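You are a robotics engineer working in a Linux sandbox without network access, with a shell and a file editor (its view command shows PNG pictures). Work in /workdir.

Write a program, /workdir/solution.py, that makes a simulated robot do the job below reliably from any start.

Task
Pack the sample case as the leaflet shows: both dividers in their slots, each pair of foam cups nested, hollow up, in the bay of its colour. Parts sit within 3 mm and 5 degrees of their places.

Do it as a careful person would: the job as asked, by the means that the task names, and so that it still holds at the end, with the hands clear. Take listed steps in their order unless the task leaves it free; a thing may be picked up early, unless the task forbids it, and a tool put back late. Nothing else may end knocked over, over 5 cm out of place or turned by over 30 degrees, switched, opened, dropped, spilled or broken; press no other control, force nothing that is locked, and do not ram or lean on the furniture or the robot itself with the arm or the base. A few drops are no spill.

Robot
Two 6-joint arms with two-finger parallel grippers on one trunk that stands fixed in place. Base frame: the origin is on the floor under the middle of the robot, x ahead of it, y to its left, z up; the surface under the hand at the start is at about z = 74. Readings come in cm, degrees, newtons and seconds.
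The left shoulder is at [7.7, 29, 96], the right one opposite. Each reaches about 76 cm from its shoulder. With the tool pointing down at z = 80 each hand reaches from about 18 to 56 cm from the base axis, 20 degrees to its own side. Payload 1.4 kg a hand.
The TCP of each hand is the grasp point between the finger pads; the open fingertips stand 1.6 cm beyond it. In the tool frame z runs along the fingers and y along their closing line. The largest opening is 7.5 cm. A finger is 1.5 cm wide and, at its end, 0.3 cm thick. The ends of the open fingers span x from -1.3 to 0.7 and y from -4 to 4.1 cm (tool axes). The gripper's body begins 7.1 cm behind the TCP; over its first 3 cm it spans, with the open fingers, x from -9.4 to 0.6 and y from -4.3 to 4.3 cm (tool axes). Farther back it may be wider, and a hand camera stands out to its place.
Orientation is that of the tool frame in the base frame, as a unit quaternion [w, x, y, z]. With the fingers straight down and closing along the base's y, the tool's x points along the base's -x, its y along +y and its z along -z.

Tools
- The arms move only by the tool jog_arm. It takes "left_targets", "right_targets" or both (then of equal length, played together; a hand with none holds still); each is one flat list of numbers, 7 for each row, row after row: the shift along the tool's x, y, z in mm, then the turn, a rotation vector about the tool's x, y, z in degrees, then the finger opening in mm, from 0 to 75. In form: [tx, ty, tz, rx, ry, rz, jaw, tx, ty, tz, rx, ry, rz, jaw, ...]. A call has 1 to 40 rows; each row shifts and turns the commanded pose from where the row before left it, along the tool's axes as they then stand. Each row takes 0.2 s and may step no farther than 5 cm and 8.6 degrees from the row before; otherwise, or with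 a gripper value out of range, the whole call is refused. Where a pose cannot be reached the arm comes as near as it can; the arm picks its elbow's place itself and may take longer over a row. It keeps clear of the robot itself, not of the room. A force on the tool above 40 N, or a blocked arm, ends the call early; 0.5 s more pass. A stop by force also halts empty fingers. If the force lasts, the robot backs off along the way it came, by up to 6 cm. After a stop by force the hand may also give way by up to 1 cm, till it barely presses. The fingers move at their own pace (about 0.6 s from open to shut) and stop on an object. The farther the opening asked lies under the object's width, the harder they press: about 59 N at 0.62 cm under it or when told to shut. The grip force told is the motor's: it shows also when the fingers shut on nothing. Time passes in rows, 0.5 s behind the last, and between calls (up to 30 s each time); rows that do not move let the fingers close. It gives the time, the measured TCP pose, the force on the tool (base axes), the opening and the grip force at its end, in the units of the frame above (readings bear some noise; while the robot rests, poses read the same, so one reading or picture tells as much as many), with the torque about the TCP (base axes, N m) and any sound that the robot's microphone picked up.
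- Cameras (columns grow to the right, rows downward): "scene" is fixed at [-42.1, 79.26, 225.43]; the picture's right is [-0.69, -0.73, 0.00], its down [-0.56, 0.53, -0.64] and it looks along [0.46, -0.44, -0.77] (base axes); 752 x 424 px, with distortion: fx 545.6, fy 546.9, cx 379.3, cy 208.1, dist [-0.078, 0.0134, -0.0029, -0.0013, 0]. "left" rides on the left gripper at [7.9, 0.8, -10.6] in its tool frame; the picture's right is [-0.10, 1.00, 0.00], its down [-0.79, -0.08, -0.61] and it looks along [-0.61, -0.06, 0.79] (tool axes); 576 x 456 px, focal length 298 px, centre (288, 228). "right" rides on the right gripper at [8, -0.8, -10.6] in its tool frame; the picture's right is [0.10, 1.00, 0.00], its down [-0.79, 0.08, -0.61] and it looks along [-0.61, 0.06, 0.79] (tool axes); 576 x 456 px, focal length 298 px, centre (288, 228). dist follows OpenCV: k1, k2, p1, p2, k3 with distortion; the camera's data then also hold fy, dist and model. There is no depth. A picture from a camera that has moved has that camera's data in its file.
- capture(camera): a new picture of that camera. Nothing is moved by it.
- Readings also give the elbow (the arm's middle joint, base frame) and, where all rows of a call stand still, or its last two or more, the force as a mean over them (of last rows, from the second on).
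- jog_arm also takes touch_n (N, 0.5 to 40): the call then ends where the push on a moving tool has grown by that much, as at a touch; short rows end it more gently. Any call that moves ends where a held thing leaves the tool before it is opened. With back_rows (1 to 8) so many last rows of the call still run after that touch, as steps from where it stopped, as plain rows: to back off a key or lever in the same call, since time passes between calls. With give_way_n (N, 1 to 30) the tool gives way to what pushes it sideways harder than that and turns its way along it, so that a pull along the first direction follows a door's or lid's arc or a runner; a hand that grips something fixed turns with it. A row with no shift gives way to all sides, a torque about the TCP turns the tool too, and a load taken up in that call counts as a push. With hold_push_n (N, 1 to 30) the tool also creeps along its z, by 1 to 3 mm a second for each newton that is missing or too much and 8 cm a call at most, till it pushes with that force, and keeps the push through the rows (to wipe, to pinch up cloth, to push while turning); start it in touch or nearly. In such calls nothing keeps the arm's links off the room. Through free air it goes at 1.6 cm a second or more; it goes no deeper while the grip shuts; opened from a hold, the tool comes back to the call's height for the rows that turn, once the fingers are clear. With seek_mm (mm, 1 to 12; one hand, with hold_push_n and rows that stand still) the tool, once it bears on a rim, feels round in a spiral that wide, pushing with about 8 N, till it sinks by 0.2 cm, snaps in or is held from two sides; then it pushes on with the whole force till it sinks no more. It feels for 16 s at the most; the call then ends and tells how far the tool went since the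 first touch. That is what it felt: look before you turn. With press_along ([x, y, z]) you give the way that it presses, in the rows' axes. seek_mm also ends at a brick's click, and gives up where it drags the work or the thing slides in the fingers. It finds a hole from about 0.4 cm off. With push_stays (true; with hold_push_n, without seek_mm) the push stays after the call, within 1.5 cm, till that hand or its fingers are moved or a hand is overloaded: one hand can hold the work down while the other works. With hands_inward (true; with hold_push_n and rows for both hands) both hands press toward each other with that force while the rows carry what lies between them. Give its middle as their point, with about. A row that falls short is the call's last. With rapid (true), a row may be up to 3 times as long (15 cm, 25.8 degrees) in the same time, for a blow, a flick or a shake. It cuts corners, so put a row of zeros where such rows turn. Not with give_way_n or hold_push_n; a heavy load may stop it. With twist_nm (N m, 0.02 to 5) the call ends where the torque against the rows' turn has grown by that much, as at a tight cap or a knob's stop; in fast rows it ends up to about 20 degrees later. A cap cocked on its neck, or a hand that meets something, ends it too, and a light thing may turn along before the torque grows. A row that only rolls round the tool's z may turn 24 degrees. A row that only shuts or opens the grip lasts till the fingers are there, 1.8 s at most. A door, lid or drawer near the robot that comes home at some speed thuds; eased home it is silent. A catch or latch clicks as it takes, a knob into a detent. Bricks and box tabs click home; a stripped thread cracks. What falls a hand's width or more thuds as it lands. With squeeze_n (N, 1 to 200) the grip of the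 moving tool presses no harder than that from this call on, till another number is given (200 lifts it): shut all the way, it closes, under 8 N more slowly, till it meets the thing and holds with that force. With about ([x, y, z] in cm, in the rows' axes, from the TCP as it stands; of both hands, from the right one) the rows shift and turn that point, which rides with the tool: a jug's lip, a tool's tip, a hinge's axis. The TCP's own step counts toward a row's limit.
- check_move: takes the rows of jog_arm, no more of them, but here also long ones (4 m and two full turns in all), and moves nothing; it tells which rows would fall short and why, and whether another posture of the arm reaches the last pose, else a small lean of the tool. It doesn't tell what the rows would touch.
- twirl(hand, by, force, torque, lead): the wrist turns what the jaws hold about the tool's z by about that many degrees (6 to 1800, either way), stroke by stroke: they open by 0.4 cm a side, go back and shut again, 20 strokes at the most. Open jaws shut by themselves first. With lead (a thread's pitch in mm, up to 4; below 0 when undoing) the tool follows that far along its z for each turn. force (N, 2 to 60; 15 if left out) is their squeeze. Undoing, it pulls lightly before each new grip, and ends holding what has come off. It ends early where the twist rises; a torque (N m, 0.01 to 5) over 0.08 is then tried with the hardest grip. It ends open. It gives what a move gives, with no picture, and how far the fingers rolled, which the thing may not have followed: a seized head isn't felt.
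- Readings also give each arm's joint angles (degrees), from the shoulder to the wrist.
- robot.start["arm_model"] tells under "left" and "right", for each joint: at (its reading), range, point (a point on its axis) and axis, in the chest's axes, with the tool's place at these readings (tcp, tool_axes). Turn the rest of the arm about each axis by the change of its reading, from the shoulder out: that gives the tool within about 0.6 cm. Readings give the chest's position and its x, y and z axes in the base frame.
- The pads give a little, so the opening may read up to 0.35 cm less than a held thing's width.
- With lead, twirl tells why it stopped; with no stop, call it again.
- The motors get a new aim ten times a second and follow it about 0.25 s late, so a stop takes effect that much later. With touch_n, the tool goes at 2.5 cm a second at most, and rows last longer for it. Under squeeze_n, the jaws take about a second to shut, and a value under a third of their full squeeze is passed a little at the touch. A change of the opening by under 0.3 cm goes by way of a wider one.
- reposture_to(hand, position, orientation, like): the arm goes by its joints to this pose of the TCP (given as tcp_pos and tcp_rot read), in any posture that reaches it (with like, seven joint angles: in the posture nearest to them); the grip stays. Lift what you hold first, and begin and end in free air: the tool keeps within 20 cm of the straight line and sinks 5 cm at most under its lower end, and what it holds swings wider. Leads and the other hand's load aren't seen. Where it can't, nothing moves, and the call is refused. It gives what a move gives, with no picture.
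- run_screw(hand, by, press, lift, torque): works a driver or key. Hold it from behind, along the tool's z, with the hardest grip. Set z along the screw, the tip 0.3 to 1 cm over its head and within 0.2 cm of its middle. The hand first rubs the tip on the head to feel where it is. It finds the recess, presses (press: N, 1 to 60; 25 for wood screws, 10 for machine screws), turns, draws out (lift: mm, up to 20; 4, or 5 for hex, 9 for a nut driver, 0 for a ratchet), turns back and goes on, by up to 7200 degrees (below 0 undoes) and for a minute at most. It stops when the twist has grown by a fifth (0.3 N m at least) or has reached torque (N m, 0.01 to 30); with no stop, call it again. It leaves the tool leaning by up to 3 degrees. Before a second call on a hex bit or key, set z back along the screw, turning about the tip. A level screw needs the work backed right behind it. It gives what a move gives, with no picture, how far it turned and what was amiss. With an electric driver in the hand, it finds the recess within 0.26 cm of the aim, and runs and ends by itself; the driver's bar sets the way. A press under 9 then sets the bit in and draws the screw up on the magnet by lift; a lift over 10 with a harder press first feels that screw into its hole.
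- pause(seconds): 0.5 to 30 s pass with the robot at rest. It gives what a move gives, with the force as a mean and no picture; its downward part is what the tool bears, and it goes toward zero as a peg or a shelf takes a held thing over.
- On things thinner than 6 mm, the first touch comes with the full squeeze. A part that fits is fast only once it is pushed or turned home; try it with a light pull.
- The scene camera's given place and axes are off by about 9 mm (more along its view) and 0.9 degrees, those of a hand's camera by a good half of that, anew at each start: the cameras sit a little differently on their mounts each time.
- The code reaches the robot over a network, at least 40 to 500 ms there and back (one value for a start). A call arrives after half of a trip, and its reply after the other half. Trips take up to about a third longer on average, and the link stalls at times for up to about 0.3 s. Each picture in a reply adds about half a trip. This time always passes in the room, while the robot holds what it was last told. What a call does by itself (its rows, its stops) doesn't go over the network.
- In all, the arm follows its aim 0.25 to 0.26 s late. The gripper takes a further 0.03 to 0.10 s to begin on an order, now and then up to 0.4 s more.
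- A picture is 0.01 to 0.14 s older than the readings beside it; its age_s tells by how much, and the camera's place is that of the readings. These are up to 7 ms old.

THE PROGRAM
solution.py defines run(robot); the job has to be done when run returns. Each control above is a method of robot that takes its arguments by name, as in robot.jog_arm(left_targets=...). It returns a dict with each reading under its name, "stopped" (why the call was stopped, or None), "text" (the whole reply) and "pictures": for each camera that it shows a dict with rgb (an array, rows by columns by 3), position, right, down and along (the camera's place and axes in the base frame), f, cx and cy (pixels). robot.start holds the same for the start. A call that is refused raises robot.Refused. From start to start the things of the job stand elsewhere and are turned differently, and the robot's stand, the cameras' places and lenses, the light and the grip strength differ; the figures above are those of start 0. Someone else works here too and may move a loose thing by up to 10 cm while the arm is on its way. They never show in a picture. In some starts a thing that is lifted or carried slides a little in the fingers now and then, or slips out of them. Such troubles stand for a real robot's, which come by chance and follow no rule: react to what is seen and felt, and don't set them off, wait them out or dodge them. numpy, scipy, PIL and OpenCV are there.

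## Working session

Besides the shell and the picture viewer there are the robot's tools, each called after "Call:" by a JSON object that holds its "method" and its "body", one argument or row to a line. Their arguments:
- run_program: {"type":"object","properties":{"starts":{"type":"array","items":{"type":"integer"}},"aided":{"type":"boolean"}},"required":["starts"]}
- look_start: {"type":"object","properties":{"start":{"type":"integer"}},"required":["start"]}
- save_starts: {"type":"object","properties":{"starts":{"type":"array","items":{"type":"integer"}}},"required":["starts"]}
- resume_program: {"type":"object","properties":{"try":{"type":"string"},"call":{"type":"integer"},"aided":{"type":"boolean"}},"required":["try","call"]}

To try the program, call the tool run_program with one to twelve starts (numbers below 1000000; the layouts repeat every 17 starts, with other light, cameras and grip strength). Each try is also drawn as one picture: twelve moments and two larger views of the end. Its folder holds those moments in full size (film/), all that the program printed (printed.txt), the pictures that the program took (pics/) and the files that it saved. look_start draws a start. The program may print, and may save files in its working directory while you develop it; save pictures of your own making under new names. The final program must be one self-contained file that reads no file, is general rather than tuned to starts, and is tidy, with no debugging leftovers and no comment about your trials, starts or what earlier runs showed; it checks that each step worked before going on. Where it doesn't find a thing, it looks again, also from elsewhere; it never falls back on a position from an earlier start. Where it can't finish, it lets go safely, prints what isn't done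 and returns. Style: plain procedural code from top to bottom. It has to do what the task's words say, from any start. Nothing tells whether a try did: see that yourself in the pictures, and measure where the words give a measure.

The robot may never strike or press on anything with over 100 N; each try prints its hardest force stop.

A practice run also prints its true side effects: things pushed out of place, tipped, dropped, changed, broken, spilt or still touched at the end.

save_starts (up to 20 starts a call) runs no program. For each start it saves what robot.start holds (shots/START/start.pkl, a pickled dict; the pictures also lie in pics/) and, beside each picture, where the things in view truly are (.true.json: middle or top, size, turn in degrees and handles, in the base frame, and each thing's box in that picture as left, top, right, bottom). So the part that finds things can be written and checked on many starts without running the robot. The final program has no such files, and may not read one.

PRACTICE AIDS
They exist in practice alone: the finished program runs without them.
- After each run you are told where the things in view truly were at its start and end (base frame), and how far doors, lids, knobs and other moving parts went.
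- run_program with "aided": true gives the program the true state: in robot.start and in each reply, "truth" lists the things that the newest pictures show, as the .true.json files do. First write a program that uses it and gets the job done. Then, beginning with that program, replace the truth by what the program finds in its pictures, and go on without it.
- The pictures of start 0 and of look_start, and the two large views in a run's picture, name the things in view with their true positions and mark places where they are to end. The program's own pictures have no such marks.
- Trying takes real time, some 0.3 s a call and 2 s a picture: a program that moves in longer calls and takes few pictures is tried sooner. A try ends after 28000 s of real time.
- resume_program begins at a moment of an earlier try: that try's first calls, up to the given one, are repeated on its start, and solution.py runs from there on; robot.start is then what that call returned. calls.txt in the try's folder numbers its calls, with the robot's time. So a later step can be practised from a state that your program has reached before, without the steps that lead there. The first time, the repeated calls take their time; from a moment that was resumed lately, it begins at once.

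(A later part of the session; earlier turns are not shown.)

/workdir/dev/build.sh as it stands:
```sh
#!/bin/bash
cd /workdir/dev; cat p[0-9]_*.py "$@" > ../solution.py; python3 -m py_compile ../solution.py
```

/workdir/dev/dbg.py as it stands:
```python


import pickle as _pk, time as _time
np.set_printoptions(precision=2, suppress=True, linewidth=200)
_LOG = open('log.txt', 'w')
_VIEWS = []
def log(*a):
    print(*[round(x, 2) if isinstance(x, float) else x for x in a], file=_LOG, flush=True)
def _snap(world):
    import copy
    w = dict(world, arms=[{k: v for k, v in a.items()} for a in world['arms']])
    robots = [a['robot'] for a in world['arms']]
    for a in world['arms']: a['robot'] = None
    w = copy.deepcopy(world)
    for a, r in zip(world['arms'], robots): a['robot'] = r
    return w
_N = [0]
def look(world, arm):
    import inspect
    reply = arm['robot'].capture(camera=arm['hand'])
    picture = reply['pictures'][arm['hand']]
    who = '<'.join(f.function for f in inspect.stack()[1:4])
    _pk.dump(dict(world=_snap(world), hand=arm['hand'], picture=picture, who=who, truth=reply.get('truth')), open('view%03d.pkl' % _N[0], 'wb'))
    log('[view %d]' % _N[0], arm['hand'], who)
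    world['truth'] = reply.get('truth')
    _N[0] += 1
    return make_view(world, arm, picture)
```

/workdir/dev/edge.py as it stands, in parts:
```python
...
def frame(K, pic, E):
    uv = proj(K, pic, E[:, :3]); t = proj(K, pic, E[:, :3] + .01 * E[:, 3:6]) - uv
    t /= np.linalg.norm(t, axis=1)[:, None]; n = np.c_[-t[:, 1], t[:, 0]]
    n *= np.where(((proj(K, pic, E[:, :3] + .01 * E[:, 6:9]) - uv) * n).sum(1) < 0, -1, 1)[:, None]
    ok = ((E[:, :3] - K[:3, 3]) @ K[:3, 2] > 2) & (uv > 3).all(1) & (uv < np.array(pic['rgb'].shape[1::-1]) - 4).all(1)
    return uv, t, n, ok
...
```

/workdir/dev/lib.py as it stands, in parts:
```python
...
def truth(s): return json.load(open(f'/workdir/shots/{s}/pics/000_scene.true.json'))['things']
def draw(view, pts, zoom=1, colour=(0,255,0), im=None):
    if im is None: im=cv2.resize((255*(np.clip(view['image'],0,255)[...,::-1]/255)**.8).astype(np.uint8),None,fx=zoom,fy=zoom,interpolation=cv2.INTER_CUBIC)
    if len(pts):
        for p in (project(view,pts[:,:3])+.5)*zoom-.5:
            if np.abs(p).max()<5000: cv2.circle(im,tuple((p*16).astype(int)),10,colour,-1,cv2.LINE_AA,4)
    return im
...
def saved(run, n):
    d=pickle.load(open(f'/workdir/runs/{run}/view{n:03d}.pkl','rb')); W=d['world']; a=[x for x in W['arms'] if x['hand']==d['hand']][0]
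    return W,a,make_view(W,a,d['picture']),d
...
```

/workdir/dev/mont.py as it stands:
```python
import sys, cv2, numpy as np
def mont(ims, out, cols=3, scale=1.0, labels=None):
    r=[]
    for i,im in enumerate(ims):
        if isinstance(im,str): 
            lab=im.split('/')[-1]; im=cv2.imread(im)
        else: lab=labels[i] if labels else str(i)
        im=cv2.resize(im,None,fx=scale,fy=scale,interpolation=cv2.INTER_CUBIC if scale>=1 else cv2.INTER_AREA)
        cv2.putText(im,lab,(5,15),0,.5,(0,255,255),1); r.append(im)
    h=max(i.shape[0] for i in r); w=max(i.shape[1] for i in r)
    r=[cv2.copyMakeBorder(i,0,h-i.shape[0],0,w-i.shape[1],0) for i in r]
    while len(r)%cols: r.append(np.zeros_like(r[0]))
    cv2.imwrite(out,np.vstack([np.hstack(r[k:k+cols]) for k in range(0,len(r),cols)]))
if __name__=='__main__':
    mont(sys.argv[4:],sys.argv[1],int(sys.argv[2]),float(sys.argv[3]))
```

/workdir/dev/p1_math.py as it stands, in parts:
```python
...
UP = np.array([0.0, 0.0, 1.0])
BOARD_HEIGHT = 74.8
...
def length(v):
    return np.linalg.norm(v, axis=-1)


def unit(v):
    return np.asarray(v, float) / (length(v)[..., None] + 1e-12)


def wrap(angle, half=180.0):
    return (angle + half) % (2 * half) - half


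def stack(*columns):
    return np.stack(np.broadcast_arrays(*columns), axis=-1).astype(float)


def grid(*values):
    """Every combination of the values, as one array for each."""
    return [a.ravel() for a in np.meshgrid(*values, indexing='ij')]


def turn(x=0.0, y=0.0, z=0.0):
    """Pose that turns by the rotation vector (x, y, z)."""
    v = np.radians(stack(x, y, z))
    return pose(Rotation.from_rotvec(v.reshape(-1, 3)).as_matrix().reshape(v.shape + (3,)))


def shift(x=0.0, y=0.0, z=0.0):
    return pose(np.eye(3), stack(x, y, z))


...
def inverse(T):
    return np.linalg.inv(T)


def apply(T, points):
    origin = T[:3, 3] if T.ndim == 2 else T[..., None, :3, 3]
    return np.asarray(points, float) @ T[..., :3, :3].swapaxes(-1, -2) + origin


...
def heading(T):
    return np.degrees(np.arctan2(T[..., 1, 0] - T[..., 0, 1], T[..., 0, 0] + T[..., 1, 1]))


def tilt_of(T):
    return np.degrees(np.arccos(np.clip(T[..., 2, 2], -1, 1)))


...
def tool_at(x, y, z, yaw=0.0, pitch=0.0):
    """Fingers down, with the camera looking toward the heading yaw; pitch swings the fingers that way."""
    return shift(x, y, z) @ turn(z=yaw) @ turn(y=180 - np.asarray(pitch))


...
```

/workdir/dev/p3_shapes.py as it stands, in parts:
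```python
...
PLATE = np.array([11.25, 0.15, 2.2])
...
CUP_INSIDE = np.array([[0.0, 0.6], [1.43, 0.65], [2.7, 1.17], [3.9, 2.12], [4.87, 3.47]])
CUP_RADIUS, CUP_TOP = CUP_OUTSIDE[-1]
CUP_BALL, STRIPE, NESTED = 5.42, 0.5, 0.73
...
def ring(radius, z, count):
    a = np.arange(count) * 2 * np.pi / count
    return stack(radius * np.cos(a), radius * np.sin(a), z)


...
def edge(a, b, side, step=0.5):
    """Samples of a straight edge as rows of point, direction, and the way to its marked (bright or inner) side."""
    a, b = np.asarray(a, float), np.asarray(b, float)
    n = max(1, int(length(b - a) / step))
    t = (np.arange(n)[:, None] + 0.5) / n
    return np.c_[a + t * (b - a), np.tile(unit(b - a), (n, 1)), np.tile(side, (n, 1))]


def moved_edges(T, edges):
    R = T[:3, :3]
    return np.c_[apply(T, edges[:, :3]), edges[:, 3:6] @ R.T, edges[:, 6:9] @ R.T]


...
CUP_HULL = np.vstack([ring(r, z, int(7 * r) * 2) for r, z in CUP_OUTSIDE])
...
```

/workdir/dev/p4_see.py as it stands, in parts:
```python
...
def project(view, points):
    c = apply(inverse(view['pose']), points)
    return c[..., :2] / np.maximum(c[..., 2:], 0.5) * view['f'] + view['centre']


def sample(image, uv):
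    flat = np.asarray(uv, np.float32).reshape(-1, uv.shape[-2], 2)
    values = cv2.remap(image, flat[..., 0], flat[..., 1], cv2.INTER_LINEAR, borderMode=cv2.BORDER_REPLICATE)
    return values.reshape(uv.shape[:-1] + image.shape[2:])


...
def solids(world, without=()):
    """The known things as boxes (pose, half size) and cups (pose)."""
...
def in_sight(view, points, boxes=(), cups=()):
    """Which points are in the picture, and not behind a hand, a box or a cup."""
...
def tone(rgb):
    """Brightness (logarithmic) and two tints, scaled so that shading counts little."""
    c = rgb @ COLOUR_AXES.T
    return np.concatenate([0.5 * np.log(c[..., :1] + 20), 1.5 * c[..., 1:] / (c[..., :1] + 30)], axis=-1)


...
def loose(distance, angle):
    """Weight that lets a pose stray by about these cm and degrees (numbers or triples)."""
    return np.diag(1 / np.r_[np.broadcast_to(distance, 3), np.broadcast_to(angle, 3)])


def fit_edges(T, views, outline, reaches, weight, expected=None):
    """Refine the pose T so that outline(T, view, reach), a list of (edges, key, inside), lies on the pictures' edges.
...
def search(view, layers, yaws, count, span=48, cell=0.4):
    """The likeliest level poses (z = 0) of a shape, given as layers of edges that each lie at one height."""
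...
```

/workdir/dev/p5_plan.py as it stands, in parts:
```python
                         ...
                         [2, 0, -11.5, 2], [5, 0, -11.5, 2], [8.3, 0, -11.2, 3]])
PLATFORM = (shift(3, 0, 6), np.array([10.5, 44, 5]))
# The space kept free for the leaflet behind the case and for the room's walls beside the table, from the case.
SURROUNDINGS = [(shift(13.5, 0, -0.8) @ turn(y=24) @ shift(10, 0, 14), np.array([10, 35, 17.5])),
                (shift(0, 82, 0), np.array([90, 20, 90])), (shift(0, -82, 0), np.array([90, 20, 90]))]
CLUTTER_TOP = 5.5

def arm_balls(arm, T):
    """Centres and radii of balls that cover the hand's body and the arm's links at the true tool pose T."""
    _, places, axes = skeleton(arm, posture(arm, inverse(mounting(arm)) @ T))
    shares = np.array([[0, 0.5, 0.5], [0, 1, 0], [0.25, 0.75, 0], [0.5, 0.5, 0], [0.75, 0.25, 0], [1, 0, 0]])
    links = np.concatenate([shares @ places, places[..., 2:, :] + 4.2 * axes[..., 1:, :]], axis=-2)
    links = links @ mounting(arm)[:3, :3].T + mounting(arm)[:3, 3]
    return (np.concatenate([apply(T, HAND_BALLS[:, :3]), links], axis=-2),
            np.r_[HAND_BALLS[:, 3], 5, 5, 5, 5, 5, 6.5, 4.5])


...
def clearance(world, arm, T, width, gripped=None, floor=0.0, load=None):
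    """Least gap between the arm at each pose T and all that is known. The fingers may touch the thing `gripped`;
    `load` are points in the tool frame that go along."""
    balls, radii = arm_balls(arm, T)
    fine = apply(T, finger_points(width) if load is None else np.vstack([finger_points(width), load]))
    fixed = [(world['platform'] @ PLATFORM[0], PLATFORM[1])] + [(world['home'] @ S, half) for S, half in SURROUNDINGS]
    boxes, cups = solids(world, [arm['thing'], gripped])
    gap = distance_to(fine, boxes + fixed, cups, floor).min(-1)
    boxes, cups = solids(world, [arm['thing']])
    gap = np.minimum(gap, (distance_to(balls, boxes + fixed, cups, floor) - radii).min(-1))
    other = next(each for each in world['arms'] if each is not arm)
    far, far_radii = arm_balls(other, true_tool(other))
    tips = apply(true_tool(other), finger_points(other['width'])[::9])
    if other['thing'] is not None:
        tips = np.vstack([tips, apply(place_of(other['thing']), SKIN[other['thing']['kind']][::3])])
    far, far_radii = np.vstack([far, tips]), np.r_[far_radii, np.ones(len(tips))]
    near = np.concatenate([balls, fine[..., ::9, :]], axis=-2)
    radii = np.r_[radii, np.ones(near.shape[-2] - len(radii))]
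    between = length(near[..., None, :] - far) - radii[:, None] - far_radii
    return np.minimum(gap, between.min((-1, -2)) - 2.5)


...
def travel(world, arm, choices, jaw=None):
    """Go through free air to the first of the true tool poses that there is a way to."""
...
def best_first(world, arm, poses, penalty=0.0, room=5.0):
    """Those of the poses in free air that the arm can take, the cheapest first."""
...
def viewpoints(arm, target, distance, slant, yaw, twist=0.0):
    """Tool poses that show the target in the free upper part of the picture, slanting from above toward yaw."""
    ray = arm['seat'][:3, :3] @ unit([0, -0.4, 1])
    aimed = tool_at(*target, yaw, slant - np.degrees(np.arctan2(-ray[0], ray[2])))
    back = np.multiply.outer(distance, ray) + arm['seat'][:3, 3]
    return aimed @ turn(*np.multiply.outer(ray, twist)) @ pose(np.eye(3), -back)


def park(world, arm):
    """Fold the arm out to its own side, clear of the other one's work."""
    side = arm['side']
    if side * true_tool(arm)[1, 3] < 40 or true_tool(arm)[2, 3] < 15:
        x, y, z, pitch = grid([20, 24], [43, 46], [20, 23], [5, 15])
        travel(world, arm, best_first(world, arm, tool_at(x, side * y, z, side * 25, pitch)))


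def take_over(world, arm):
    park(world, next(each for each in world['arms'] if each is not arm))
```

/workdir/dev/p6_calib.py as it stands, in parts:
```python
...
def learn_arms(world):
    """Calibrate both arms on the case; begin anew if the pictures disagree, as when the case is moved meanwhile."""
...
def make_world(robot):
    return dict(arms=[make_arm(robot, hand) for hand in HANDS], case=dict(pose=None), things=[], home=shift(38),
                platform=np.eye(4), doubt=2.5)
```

View /workdir/tmp/m.png

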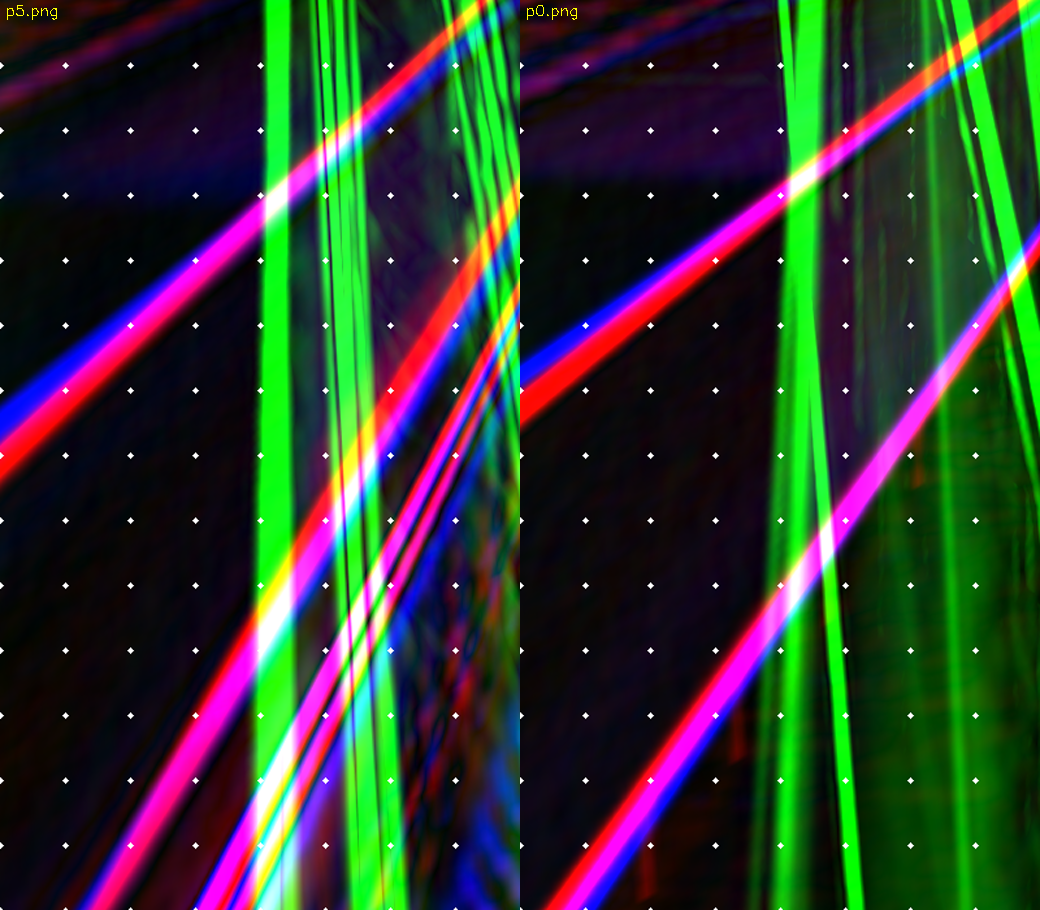

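```bash
cd /workdir/dev; python3 - <<'E'
s=open('p5_plan.py').read()
s=s.replace("PLATFORM = (shift(3, 0, 6), np.array([10.5, 44, 5]))","PLATFORM = (shift(4.3, 0, 7.9), np.array([12, 44, 3.2]))")
s=s.replace("(shift(0, 82, 0), np.array([90, 20, 90])), (shift(0, -82, 0), np.array([90, 20, 90]))]","(shift(0, 88, 0), np.array([90, 20, 90])), (shift(0, -88, 0), np.array([90, 20, 90]))]")
a=s.index("def park(")
s=s[:a]+'''def park(world, arm):
    """Fold the arm out to its own side, clear of the other one's work."""
    if arm.get('parked') is not arm['read']:
        x, y, z, pitch = grid([20, 24], [34, 38, 42, 46], [20, 23], [5, 15])
        poses = tool_at(x, arm['side'] * y, z, arm['side'] * 2 * (y - 34), pitch)
        travel(world, arm, best_first(world, arm, poses, -y))
        arm['parked'] = arm['read']


def take_over(world, arm):
    park(world, partner(world, arm))
'''
s=s.replace("other = next(each for each in world['arms'] if each is not arm)","other = partner(world, arm)")
s=s.replace("def arm_balls(","""def partner(world, arm):
    return next(each for each in world['arms'] if each is not arm)


def arm_balls(""")
open('p5_plan.py','w').write(s)
E
cat > x5.py <<'E'


def run(robot):
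    world = make_world(robot)
    learn_arms(world)
    for a in world['arms']: log(a['flaws'])
    L, R = world['arms']
    cx, cy = world['case']['pose'][:2, 3]
    for a in (L, R):
        take_over(world, a)
        for tx, ty in ((-16, 0), (-11, 21), (-11, 39), (7, 39), (7, 21)):
                d, s, y, t = grid([30, 34], [0, 10, 20, 30, 40], np.arange(-180, 180, 15), [0, 20, -20])
                travel(world, a, best_first(world, a, viewpoints(a, [cx + tx, cy + a['side'] * ty, 2], d, s, y, t), s / 25 - d / 20))
                look(world, a)
E
./build.sh dbg.py x5.py
```

```text
(no output)
```

Call:
{"method": "run_program", "body": {
  "starts": [1,6,10,11,14,3]
}}

```text
start 1: the program ran to its end; ended at 121 s after 52 calls; force stops 0; side effects: none; picture: runs/008_start1/film.png
truly, at the start (base frame, cm): slotted divider middle [26.2, -9.5, 77.0], turned -90.0 degrees; slotted divider middle [22.7, -9.5, 77.0], turned -90.0 degrees; foam cup middle [44.0, 10.5, 76.6], turned -90.0 degrees; foam cup middle [28.8, -36.2, 76.6], turned -57.0 degrees; foam cup middle [47.6, -47.2, 76.6], turned -154.0 degrees; foam cup middle [28.2, 25.6, 76.6], turned -144.0 degrees; foam cup middle [44.0, -29.5, 76.6], turned 4.0 degrees; foam cup middle [30.0, 10.5, 76.6], turned 84.0 degrees; foam cup middle [47.2, 29.9, 76.6], turned -157.0 degrees; foam cup middle [28.6, -53.6, 76.3], turned 158.0 degrees; sample case board middle [37.0, -9.5, 75.1], turned -90.0 degrees; sample case middle [41.0, -9.5, 77.3], turned -90.0 degrees
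truly, at the end (base frame, cm): slotted divider middle [26.2, -9.5, 77.0], turned -90.0 degrees; slotted divider middle [22.7, -9.5, 77.0], turned -90.0 degrees; foam cup middle [44.0, 10.5, 76.6], turned -90.0 degrees; foam cup middle [28.8, -36.2, 76.6], turned -57.0 degrees; foam cup middle [47.6, -47.2, 76.6], turned -154.0 degrees; foam cup middle [28.2, 25.6, 76.6], turned -144.0 degrees; foam cup middle [44.0, -29.5, 76.6], turned 4.0 degrees; foam cup middle [30.0, 10.5, 76.6], turned 84.0 degrees; foam cup middle [47.2, 29.9, 76.6], turned -157.0 degrees; foam cup middle [28.6, -53.6, 76.3], turned 158.0 degrees; sample case leaflet middle [70.0, -16.1, 87.3], turned -86.0 degrees; sample case middle [41.0, -9.5, 77.3], turned -90.0 degrees; sample case board middle [37.0, -9.5, 75.1], turned -90.0 degrees

start 6: the program ran to its end; ended at 121 s after 52 calls; force stops 0; side effects: none; picture: runs/008_start6/film.png
truly, at the start (base frame, cm): slotted divider middle [26.2, 0.5, 77.0], turned -90.0 degrees; slotted divider middle [22.7, 0.5, 77.0], turned -90.0 degrees; foam cup middle [44.8, 26.7, 76.6], turned -59.0 degrees; foam cup middle [30.0, -19.5, 76.6], turned -10.0 degrees; foam cup middle [48.9, -33.3, 76.6], turned 117.0 degrees; foam cup middle [24.0, 35.0, 76.6], turned 127.0 degrees; foam cup middle [44.0, -19.5, 76.6], turned 4.0 degrees; foam cup middle [30.0, 20.5, 76.6], turned 84.0 degrees; foam cup middle [41.0, 44.4, 76.4], turned 88.0 degrees; foam cup middle [30.2, -37.5, 76.6], turned 73.0 degrees; sample case middle [41.0, 0.5, 77.3], turned -90.0 degrees; sample case board middle [37.0, 0.5, 75.1], turned -90.0 degrees; sample case leaflet middle [69.6, -7.6, 87.3], turned -94.0 degrees
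truly, at the end (base frame, cm): slotted divider middle [26.2, 0.5, 77.0], turned -90.0 degrees; slotted divider middle [22.7, 0.5, 77.0], turned -90.0 degrees; foam cup middle [44.8, 26.7, 76.6], turned -59.0 degrees; foam cup middle [30.0, -19.5, 76.6], turned -10.0 degrees; foam cup middle [48.9, -33.3, 76.6], turned 117.0 degrees; foam cup middle [24.0, 35.0, 76.6], turned 127.0 degrees; foam cup middle [44.0, -19.5, 76.6], turned 4.0 degrees; foam cup middle [30.0, 20.5, 76.6], turned 84.0 degrees; foam cup middle [41.0, 44.4, 76.4], turned 88.0 degrees; foam cup middle [30.2, -37.5, 76.6], turned 73.0 degrees; sample case leaflet middle [69.6, -7.6, 87.3], turned -94.0 degrees; sample case middle [41.0, 0.5, 77.3], turned -90.0 degrees; sample case board middle [37.0, 0.5, 75.1], turned -90.0 degrees

start 10: the program ran to its end; ended at 104 s after 52 calls; force stops 0; side effects: none; picture: runs/008_start10/film.png
truly, at the start (base frame, cm): slotted divider middle [26.2, -9.5, 77.0], turned -90.0 degrees; slotted divider middle [22.7, -9.5, 77.0], turned -90.0 degrees; foam cup middle [44.0, 10.5, 76.6], turned -90.0 degrees; foam cup middle [35.7, -30.6, 76.6], turned -110.0 degrees; foam cup middle [44.6, -49.5, 76.6], turned 12.0 degrees; foam cup middle [26.9, 30.7, 76.6], turned 43.0 degrees; foam cup middle [49.3, -31.3, 76.6], turned 6.0 degrees; foam cup middle [27.5, 11.3, 76.6], turned -151.0 degrees; foam cup middle [46.3, 24.0, 76.6], turned 47.0 degrees; foam cup middle [29.5, -53.4, 76.4], turned -103.0 degrees; sample case middle [41.0, -9.5, 77.3], turned -90.0 degrees; sample case board middle [37.0, -9.5, 75.1], turned -90.0 degrees; sample case leaflet middle [71.3, -9.1, 87.3], turned -74.0 degrees
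truly, at the end (base frame, cm): slotted divider middle [26.2, -9.5, 77.0], turned -90.0 degrees; slotted divider middle [22.7, -9.5, 77.0], turned -90.0 degrees; foam cup middle [44.0, 10.5, 76.6], turned -90.0 degrees; foam cup middle [35.7, -30.6, 76.6], turned -110.0 degrees; foam cup middle [44.6, -49.5, 76.6], turned 12.0 degrees; foam cup middle [26.9, 30.7, 76.6], turned 43.0 degrees; foam cup middle [49.3, -31.3, 76.6], turned 6.0 degrees; foam cup middle [27.5, 11.3, 76.6], turned -151.0 degrees; foam cup middle [46.3, 24.0, 76.6], turned 47.0 degrees; foam cup middle [29.5, -53.4, 76.4], turned -103.0 degrees; sample case middle [41.0, -9.5, 77.3], turned -90.0 degrees; sample case board middle [37.0, -9.5, 75.1], turned -90.0 degrees; sample case leaflet middle [71.3, -9.1, 87.3], turned -74.0 degrees

start 11: the program ran to its end; ended at 135 s after 53 calls; force stops 0; side effects: none; picture: runs/008_start11/film.png
truly, at the start (base frame, cm): slotted divider middle [36.2, -9.5, 77.0], turned -90.0 degrees; slotted divider middle [32.7, -9.5, 77.0], turned -90.0 degrees; foam cup middle [54.0, 10.5, 76.6], turned -90.0 degrees; foam cup middle [40.0, -29.5, 76.6], turned -10.0 degrees; foam cup middle [48.8, -51.8, 76.6], turned 104.0 degrees; foam cup middle [45.8, 26.1, 76.6], turned 166.0 degrees; foam cup middle [54.0, -29.5, 76.6], turned 4.0 degrees; foam cup middle [36.5, 9.0, 76.6], turned 1.0 degrees; foam cup middle [62.8, 23.3, 76.6], turned 162.0 degrees; foam cup middle [34.6, -44.0, 76.6], turned -175.0 degrees; sample case board middle [47.0, -9.5, 75.1], turned -90.0 degrees; sample case middle [51.0, -9.5, 77.3], turned -90.0 degrees
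truly, at the end (base frame, cm): slotted divider middle [36.2, -9.5, 77.0], turned -90.0 degrees; slotted divider middle [32.7, -9.5, 77.0], turned -90.0 degrees; foam cup middle [54.0, 10.5, 76.6], turned -90.0 degrees; foam cup middle [40.0, -29.5, 76.6], turned -10.0 degrees; foam cup middle [48.8, -51.8, 76.6], turned 104.0 degrees; foam cup middle [45.8, 26.1, 76.6], turned 166.0 degrees; foam cup middle [54.0, -29.5, 76.6], turned 4.0 degrees; foam cup middle [36.5, 9.0, 76.6], turned 1.0 degrees; foam cup middle [62.8, 23.3, 76.6], turned 162.0 degrees; foam cup middle [34.6, -44.0, 76.6], turned -175.0 degrees; sample case middle [51.0, -9.5, 77.3], turned -90.0 degrees; sample case leaflet middle [76.1, -13.3, 87.3], turned -88.0 degrees; sample case board middle [47.0, -9.5, 75.1], turned -90.0 degrees

start 14: the program ran to its end; ended at 117 s after 52 calls; force stops 0; side effects: none; picture: runs/008_start14/film.png
truly, at the start (base frame, cm): slotted divider middle [21.2, 5.5, 77.0], turned -90.0 degrees; slotted divider middle [17.7, 5.5, 77.0], turned -90.0 degrees; foam cup middle [41.0, 25.5, 76.6], turned 150.0 degrees; foam cup middle [25.0, -14.5, 76.6], turned -10.0 degrees; foam cup middle [47.4, -33.4, 76.6], turned -78.0 degrees; foam cup middle [21.1, 48.2, 76.6], turned 12.0 degrees; foam cup middle [41.1, -17.1, 76.6], turned 96.0 degrees; foam cup middle [25.0, 25.5, 76.6], turned 84.0 degrees; foam cup middle [42.2, 41.6, 76.6], turned -37.0 degrees; foam cup middle [21.5, -32.5, 76.6], turned 135.0 degrees; sample case middle [36.0, 5.5, 77.3], turned -90.0 degrees; sample case board middle [32.0, 5.5, 75.1], turned -90.0 degrees; sample case leaflet middle [64.0, -3.2, 87.3], turned -80.0 degrees
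truly, at the end (base frame, cm): slotted divider middle [21.2, 5.5, 77.0], turned -90.0 degrees; slotted divider middle [17.7, 5.5, 77.0], turned -90.0 degrees; foam cup middle [41.0, 25.5, 76.6], turned 150.0 degrees; foam cup middle [25.0, -14.5, 76.6], turned -10.0 degrees; foam cup middle [47.4, -33.4, 76.6], turned -78.0 degrees; foam cup middle [21.1, 48.2, 76.6], turned 12.0 degrees; foam cup middle [41.1, -17.1, 76.6], turned 96.0 degrees; foam cup middle [25.0, 25.5, 76.6], turned 84.0 degrees; foam cup middle [42.2, 41.6, 76.6], turned -37.0 degrees; foam cup middle [21.5, -32.5, 76.6], turned 135.0 degrees; sample case leaflet middle [64.0, -3.2, 87.3], turned -80.0 degrees; sample case middle [36.0, 5.5, 77.3], turned -90.0 degrees; sample case board middle [32.0, 5.5, 75.1], turned -90.0 degrees

start 3: the program ran to its end; ended at 139 s after 53 calls; force stops 0; side effects: none; picture: runs/008_start3/film.png
truly, at the start (base frame, cm): slotted divider middle [36.2, 10.5, 77.0], turned -90.0 degrees; slotted divider middle [32.7, 10.5, 77.0], turned -90.0 degrees; foam cup middle [54.0, 30.5, 76.6], turned -90.0 degrees; foam cup middle [40.0, -9.5, 76.6], turned -10.0 degrees; foam cup middle [56.7, -31.5, 76.6], turned 46.0 degrees; foam cup middle [35.0, 50.1, 76.6], turned -153.0 degrees; foam cup middle [54.0, -9.5, 76.6], turned 4.0 degrees; foam cup middle [40.0, 30.5, 76.6], turned 84.0 degrees; foam cup middle [50.8, 52.6, 76.6], turned -84.0 degrees; foam cup middle [40.4, -27.6, 76.6], turned 89.0 degrees; sample case board middle [47.0, 10.5, 75.1], turned -90.0 degrees; sample case middle [51.0, 10.5, 77.3], turned -90.0 degrees
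truly, at the end (base frame, cm): slotted divider middle [36.2, 10.5, 77.0], turned -90.0 degrees; slotted divider middle [32.7, 10.5, 77.0], turned -90.0 degrees; foam cup middle [54.0, 30.5, 76.6], turned -90.0 degrees; foam cup middle [40.0, -9.5, 76.6], turned -10.0 degrees; foam cup middle [56.7, -31.5, 76.6], turned 46.0 degrees; foam cup middle [35.0, 50.1, 76.6], turned -153.0 degrees; foam cup middle [54.0, -9.5, 76.6], turned 4.0 degrees; foam cup middle [40.0, 30.5, 76.6], turned 84.0 degrees; foam cup middle [50.8, 52.6, 76.6], turned -84.0 degrees; foam cup middle [40.4, -27.6, 76.6], turned 89.0 degrees; sample case middle [51.0, 10.5, 77.3], turned -90.0 degrees; sample case board middle [47.0, 10.5, 75.1], turned -90.0 degrees; sample case leaflet middle [75.7, 21.0, 87.3], turned -89.0 degrees
```

```bash
cd /workdir/dev; for s in 1 6 10 11 14 3; do grep -v '^\[view' ../runs/008_start$s/log.txt | tail -3; done; python3 - <<'E'
from lib import *
ims=[]
for s,ns in ((1,(14,16,19,21)),(6,(14,17,20,22)),(14,(14,15,19,21))):
    for n in ns:
        W,a,v,d=saved(f'008_start{s}',n); ims.append(d['picture']['rgb'][...,::-1].copy())
mont(ims,'../tmp/m.png',4,.8)
E
```

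```text
calib left 14 1.45 [41.24 -9.31] -0.08
[ 0.23  1.24 -0.28 -0.28 -0.76  1.82 -0.    0.42 -0.06  0.19 -1.07  0.37  0.79 -0.39  0.03  0.41  0.58  0.03 -0.11]
[-0.26  0.4   0.02 -0.67  1.25 -3.67  0.   -0.42  0.34 -0.07 -0.33  0.44  0.73  0.97  0.64 -0.15 -0.15  0.33  0.14]
calib left 14 2.42 [39.95  0.51] 0.29
[-0.03  0.55 -0.31  4.99 -0.07 -1.03  0.71  0.07 -0.31 -0.16 -0.36  0.43  0.8  -0.25  0.    0.94  0.42 -0.06  0.06]
[ 0.78  0.49  0.33  0.46 -1.53  1.57 -0.71 -0.07  0.23 -0.05 -0.61  0.39  0.69  0.09  0.33  0.82 -0.29  0.07 -0.13]
calib left 14 1.63 [41.39 -9.79] -0.24
[-0.48  0.71  0.23 -1.83  0.84  2.05 -0.21  0.02  0.52 -0.06 -0.52  0.35  0.8   0.94  0.45 -1.09  0.36 -0.15 -0.17]
[ 0.24  0.51 -0.25  0.38 -1.87 -1.48  0.21 -0.02  0.03  0.11 -0.52  0.3   0.76 -0.41 -0.62  0.97  0.22 -0.05  0.15]
calib left 14 1.94 [ 51.66 -10.1 ] -0.7
[ 0.01  1.05 -0.11 -3.99 -0.66  4.87 -0.74  0.16  0.55  0.37 -0.83  0.43  0.75  0.54  0.29 -0.62  0.02  0.36 -0.31]
[-0.79  0.62  0.77  0.3   0.66  0.47  0.74 -0.16  0.25 -0.01 -0.96  0.34  0.72 -0.04  0.34  0.49 -0.06  0.26 -0.06]
calib left 14 1.4 [36.17  5.63] 0.41
[ 0.32  0.54  0.02  1.65 -0.01  1.37  0.72  0.14 -0.02  0.21 -0.68  0.62  0.74  0.17 -0.21 -0.18  0.27  0.27 -0.06]
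[ 0.42  0.41  0.43 -3.17  0.41  2.   -0.72 -0.14  0.32 -0.17 -0.79  0.23  0.75 -0.55  0.65  1.04 -0.11 -0.27 -0.19]
calib left 14 1.56 [51.04 10.54] 0.06
[ 0.03  0.31  0.36 -1.14  0.2   1.17 -0.37  0.12  0.29  0.25 -0.4   0.29  0.8  -0.04  0.02 -0.2  -0.21  0.44 -0.07]
[-0.4   0.78  0.05  0.92  1.12 -0.1   0.37 -0.12  0.34 -0.3  -0.62  0.46  0.72 -0.34  0.03 -0.06 -0.47 -0.11  0.  ]
```

View /workdir/tmp/m.png

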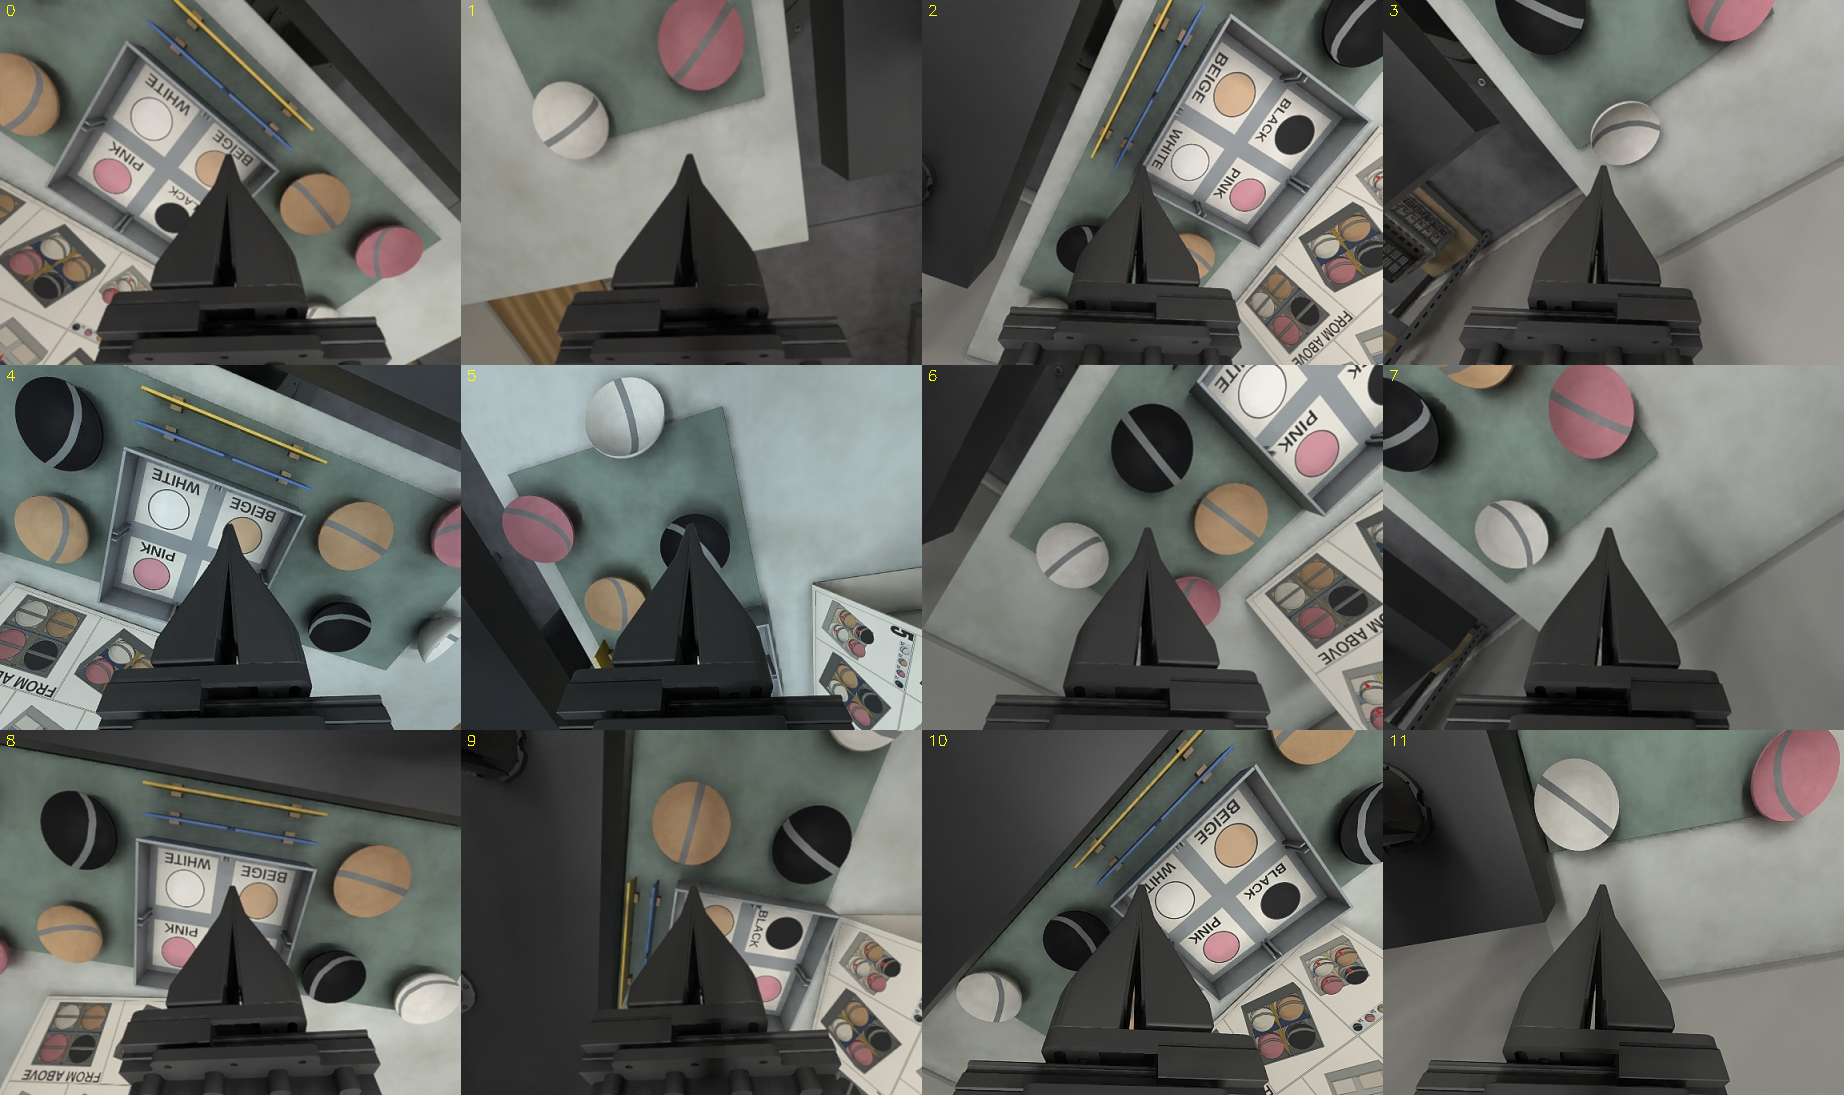

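```bash
cd /workdir/dev; cat > p7_find.py <<'E'


# ---------------------------------------------------------------- finding cups and dividers

# For each divider: the colour mix that rises toward it, its tint, and its heading in the case.
DIVIDERS = {'blue': dict(key=np.array([-0.6, -0.2, 1.0]), tint=[-0.5, -0.9], yaw=90),
            'yellow': dict(key=np.array([0.6, 0.6, -1.0]), tint=[0.25, 0.9], yaw=0)}


def bowl_points(x, y):
    return stack(x, y, np.interp(np.hypot(x, y), *CUP_INSIDE.T))


def through_mouth(points, eye):
    """Which points inside a cup can be seen from the eye, both in the cup's frame."""
    rise = eye[..., 2:] - points[..., 2:]
    crossing = points + (eye - points) * (CUP_TOP - points[..., 2:]) / np.where(np.abs(rise) < 1e-6, 1e-6, rise)
    return (length(crossing[..., :2]) < CUP_RADIUS - 0.2) & (eye[..., 2] > CUP_TOP)


def cup_tone(view, T, boxes=(), cups=()):
    """The usual tone of the inside of a cup at T, or None where too little of it shows."""
    points = bowl_points(*np.vstack([ring(r, 0, 24) for r in (2, 3, 4)])[:, :2].T)
    points = apply(T, points[through_mouth(points, apply(inverse(T), view['pose'][:3, 3]))])
    points = points[in_sight(view, points, boxes, cups)] if len(points) else points
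    return np.median(tone(sample(view['image'], project(view, points))), axis=0) if len(points) > 8 else None


def cup_edges(T, view):
    """A cup's outline along its rim and along its wall, and the borders of its stripe, as far as they face the eye."""
    uv = project(view, apply(T, CUP_HULL))
    hull = CUP_HULL[cv2.convexHull(uv.astype(np.float32), returnPoints=False)[:, 0]]
    ahead = np.roll(hull, -1, 0) - hull
    long = length(ahead) > 0.9
    points = np.vstack([hull, hull[long] + ahead[long] / 2])
    outline = np.c_[points, unit(np.vstack([np.cross(UP, hull), ahead[long]])), 2.3 * UP - points]
    on_rim = points[:, 2] > CUP_TOP - 0.01
    stripe = []
    for side in (-1, 1):
        points = bowl_points(np.arange(-4.65, 4.7, 0.3), side * STRIPE)
        rows = np.c_[points, unit(np.gradient(points, axis=0)), np.tile([0, side, 0], (len(points), 1))]
        stripe.append(rows[through_mouth(points, apply(inverse(T), view['pose'][:3, 3]))])
    return [moved_edges(T, edges) for edges in (outline[on_rim], outline[~on_rim], np.vstack(stripe))]


def visible(view, edges, boxes, cups):
    return edges[in_sight(view, edges[:, :3], boxes, cups)] if len(edges) else edges


def fit_cup(world, views, T, weight, cup=None, reaches=(8, 6, 4, 3, 2, 2), expected=None):
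    boxes, cups = solids(world, [cup])
    cups = [other for other in cups if length(other[:3, 3] - T[:3, 3]) > 5]

    def outline(T, view, reach):
        rim, wall, stripe = [visible(view, edges, boxes, cups) for edges in cup_edges(T, view)]
        inside = cup_tone(view, T, boxes, cups)
        return [(rim, None, inside), (wall, None, None), (stripe, None, inside)]
    fit = fit_edges(T, views, outline, reaches, weight, expected)
    fit['tone'] = cup_tone(views[0], fit['pose'], boxes, cups)
    fit['stripe'] = stripe_contrast(views[0], fit['pose'])
    return fit


def stripe_contrast(view, T):
    """How well the picture shows a stripe where a cup at T would have it."""
    x = np.arange(-4.2, 4.3, 0.6)
    lines = [bowl_points(x, y) for y in (0, -1, 1)]
    eye = apply(inverse(T), view['pose'][None, :3, 3])
    uv = [project(view, apply(T, line)) for line in lines]
    seen = through_mouth(lines[0], eye) & (sample(view['free'], uv[0]) > 0.9)
    middle, left, right = [tone(sample(view['image'], each)) for each in uv]
    contrast = np.minimum(length(middle - left), length(middle - right)) - 0.7 * length(left - right)
    return (np.clip(contrast, 0, 0.3) * seen).sum(-1) / (seen.sum(-1) + 2)


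def good_cup(fit, count=45):
    return fit['share'] > 0.72 and fit['count'] > count and fit['stripe'] > 0.025 and fit['tone'] is not None


def cup_near(world, view, T, cup=None):
    """The best fit of a cup whose rim appears about where that of a level cup at T would."""
    tilt, toward, yaw = grid([0, 14, 28], np.radians(np.arange(0, 360, 45)), np.arange(0, 180, 4))
    rim = shift(z=CUP_TOP - 0.4)
    poses = T @ rim @ turn(tilt * np.cos(toward), tilt * np.sin(toward)) @ turn(z=yaw) @ inverse(rim)
    contrast = stripe_contrast(view, poses)
    fits = []
    while len(fits) < 5 and contrast.max() > 0.015 and not any(good_cup(f) and f['share'] > 0.85 for f in fits):
        k = np.argmax(contrast * ((tilt == 0) | bool(fits)))
        fits.append(fit_cup(world, [view], poses[k], loose([2, 2, 0.7], [12, 12, 10]), cup))
        contrast[(tilt == tilt[k]) & ((toward == toward[k]) | (tilt == 0))] = 0
    return max(fits, key=lambda fit: fit['share'] * good_cup(fit), default=None)


def cups_in(world, view):
    """Fits of all the cups that stand in the picture."""
    out = ring(1, 0, 80)
    rim = np.c_[CUP_RADIUS * out + CUP_TOP * UP, np.cross(UP, out), out]
    found = []
    for score, T in search(view, [rim], [0], 10):
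        if score > 14 and all(length(T[:2, 3] - fit['pose'][:2, 3]) > 6 for fit in found):
            fit = cup_near(world, view, T)
            if fit and good_cup(fit) and -1.5 < fit['pose'][2, 3] < 5:
                found.append(fit)
    return found


def divider_edges(T, view):
    """The edges of a divider's outline and of its upper face, each marked toward the inside."""
    eye = apply(inverse(T), view['pose'][:3, 3])
    upper = np.argmax(np.abs(T[2, :3]))
    edges = []
    for axis, a, b in itertools.permutations(range(3)):
        for sa, sb in itertools.product((-1, 1), repeat=2):
            front, beside = sa * eye[a] > PLATE[a], sb * eye[b] > PLATE[b]
            if front and (not beside or a == upper):
                start = PLATE * (sa * np.eye(3)[a] + sb * np.eye(3)[b] - np.eye(3)[axis])
                step = (0.5, 0.1, 0.25)[axis]
                edges.append(edge(start, start + 2 * PLATE * np.eye(3)[axis], -sb * np.eye(3)[b], step))
    return moved_edges(T, np.vstack(edges))


def fit_divider(world, views, T, weight, divider, reaches=(10, 7, 5, 3, 2, 2), expected=None):
    boxes, cups = solids(world, [divider])

    def outline(T, view, reach):
        return [(visible(view, divider_edges(T, view), boxes, cups), DIVIDERS[divider['name']]['key'], None)]
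    return fit_edges(T, views, outline, reaches, weight, expected)
E
cat > t16.py <<'E'
from lib import *
tot=0
for s in map(int,sys.argv[1:]):
    tr=truth(s); c=[t for t in tr if t['name']=='sample case'][0]['centre']; cups=[t for t in tr if t['name']=='foam cup']; hit=np.zeros(8,int); ims=[]
    for n in range(14,24):
        W,a,v,d=saved(f'008_start{s}',n); D=shift(c[0],c[1])@inverse(W['case']['pose']); t0=time.time(); im=draw(v,[])
        for f in cups_in(W,v):
            T=D@f['pose']; m=apply(T,[0,0,1.8]); k=np.argmin([length(m[:2]-t['centre'][:2]) for t in cups]); t=cups[k]; hit[k]+=1
            e=m+BOARD_HEIGHT*UP-t['centre']
            if length(e)>.45 or abs(tilt_of(T)-t['tilt'])>2 or t['tilt']>0 or abs(wrap(heading(T)-t['yaw'],90))>2: print(s,n,k,e,'yaw %.1f tilt %.1f/%d'%(wrap(heading(T)-t['yaw'],90),tilt_of(T),t['tilt']),f['count'],'%.2f %.2f'%(f['share'],f['stripe']),f['tone'])
            draw(v,np.vstack(cup_edges(f['pose'],v)),im=im)
        ims.append(im)
    print(s,hit,round(time.time()-t0,1)); mont(ims,f'../tmp/c{s}.png',4,.8)
E
python3 t16.py 1 6 10 11 14 3
```

```text
1 17 6 [-0.01 -0.04 -0.09] yaw -0.7 tilt 3.1/0 134 1.00 0.17 [2.62 0.03 0.07]
1 21 7 [-0.07 -0.14  0.02] yaw -3.0 tilt 29.0/26 117 0.87 0.12 [2.52 0.03 0.06]
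1 22 4 [ 0.16 -0.24  0.12] yaw -0.0 tilt 2.2/0 94 1.00 0.26 [2.58 0.29 0.34]
1 [2 4 4 5 4 4 2 1] 0.5
6 15 6 [-0.19  0.1  -0.06] yaw 0.3 tilt 28.1/28 77 0.89 0.15 [ 2.61 -0.07 -0.02]
6 16 6 [-0.17  0.27 -0.04] yaw 0.3 tilt 27.9/28 123 0.96 0.16 [ 2.57 -0.08 -0.02]
6 17 5 [ 0.1   0.15 -0.05] yaw -0.9 tilt 2.9/0 95 0.90 0.25 [2.52 0.18 0.27]
6 17 6 [ 0.16  0.13 -0.16] yaw -0.2 tilt 28.0/28 123 0.96 0.15 [ 2.62 -0.08 -0.02]
6 20 1 [-0.36 -0.03 -0.2 ] yaw 0.1 tilt 2.1/0 134 1.00 0.26 [ 1.92 -0.02 -0.03]
6 20 2 [-0.22 -0.07 -0.28] yaw -0.7 tilt 2.4/0 58 1.00 0.20 [2.42 0.51 0.14]
6 22 1 [ 0.24 -0.22  0.27] yaw 0.2 tilt 2.2/0 85 0.94 0.26 [ 1.99 -0.01 -0.03]
6 [4 5 4 4 3 5 3 5] 0.7
10 15 0 [-0.27  0.01 -0.41] yaw -0.4 tilt 1.7/0 121 0.90 0.26 [ 1.97 -0.05 -0.09]
10 16 6 [-0.46 -0.03 -0.15] yaw 0.2 tilt 0.4/0 132 0.98 0.17 [ 2.66 -0.04 -0.02]
10 17 5 [-0.35 -0.04 -0.4 ] yaw -0.1 tilt 2.4/0 68 0.91 0.25 [2.55 0.2  0.26]
10 18 3 [ 0.2  -0.03  0.24] yaw -0.6 tilt 3.2/0 108 0.97 0.26 [2.55 0.43 0.06]
10 21 7 [-0.16 -0.14 -0.19] yaw 2.3 tilt 30.0/28 105 0.87 0.15 [ 2.5  -0.08 -0.04]
10 22 7 [-0.02 -0.24 -0.1 ] yaw 0.4 tilt 30.1/28 64 0.81 0.15 [ 2.49 -0.08 -0.04]
10 [2 2 3 4 2 4 3 2] 0.6
11 18 1 [ 0.03 -0.6  -0.51] yaw -2.2 tilt 1.0/0 72 0.82 0.12 [ 1.97 -0.05 -0.05]
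11 20 1 [-0.12 -0.03 -0.24] yaw 0.1 tilt 3.2/0 134 1.00 0.26 [1.93 0.01 0.01]
11 20 7 [ 0.06 -0.01 -0.14] yaw -1.0 tilt 2.3/0 50 0.91 0.13 [2.55 0.05 0.09]
11 [2 4 4 3 3 3 3 4] 1.1
14 14 0 [-0.28 -0.37  0.42] yaw -0.4 tilt 1.9/0 85 0.97 0.26 [ 1.95 -0.   -0.01]
14 17 3 [ 0.12  0.14 -0.  ] yaw -0.3 tilt 2.2/0 123 0.95 0.26 [2.54 0.52 0.15]
14 17 5 [ 0.05 -0.02  0.03] yaw -1.8 tilt 3.6/0 70 0.95 0.24 [2.55 0.27 0.35]
14 [3 4 3 3 3 5 3 5] 0.8
3 14 4 [-0.01  0.11  0.01] yaw 0.2 tilt 2.1/0 80 0.95 0.26 [2.59 0.36 0.41]
3 23 0 [ 0.03 -0.6   0.25] yaw 0.5 tilt 2.4/0 49 0.84 0.21 [1.95 0.03 0.03]
3 [5 3 2 1 3 3 1 5] 1.0
```

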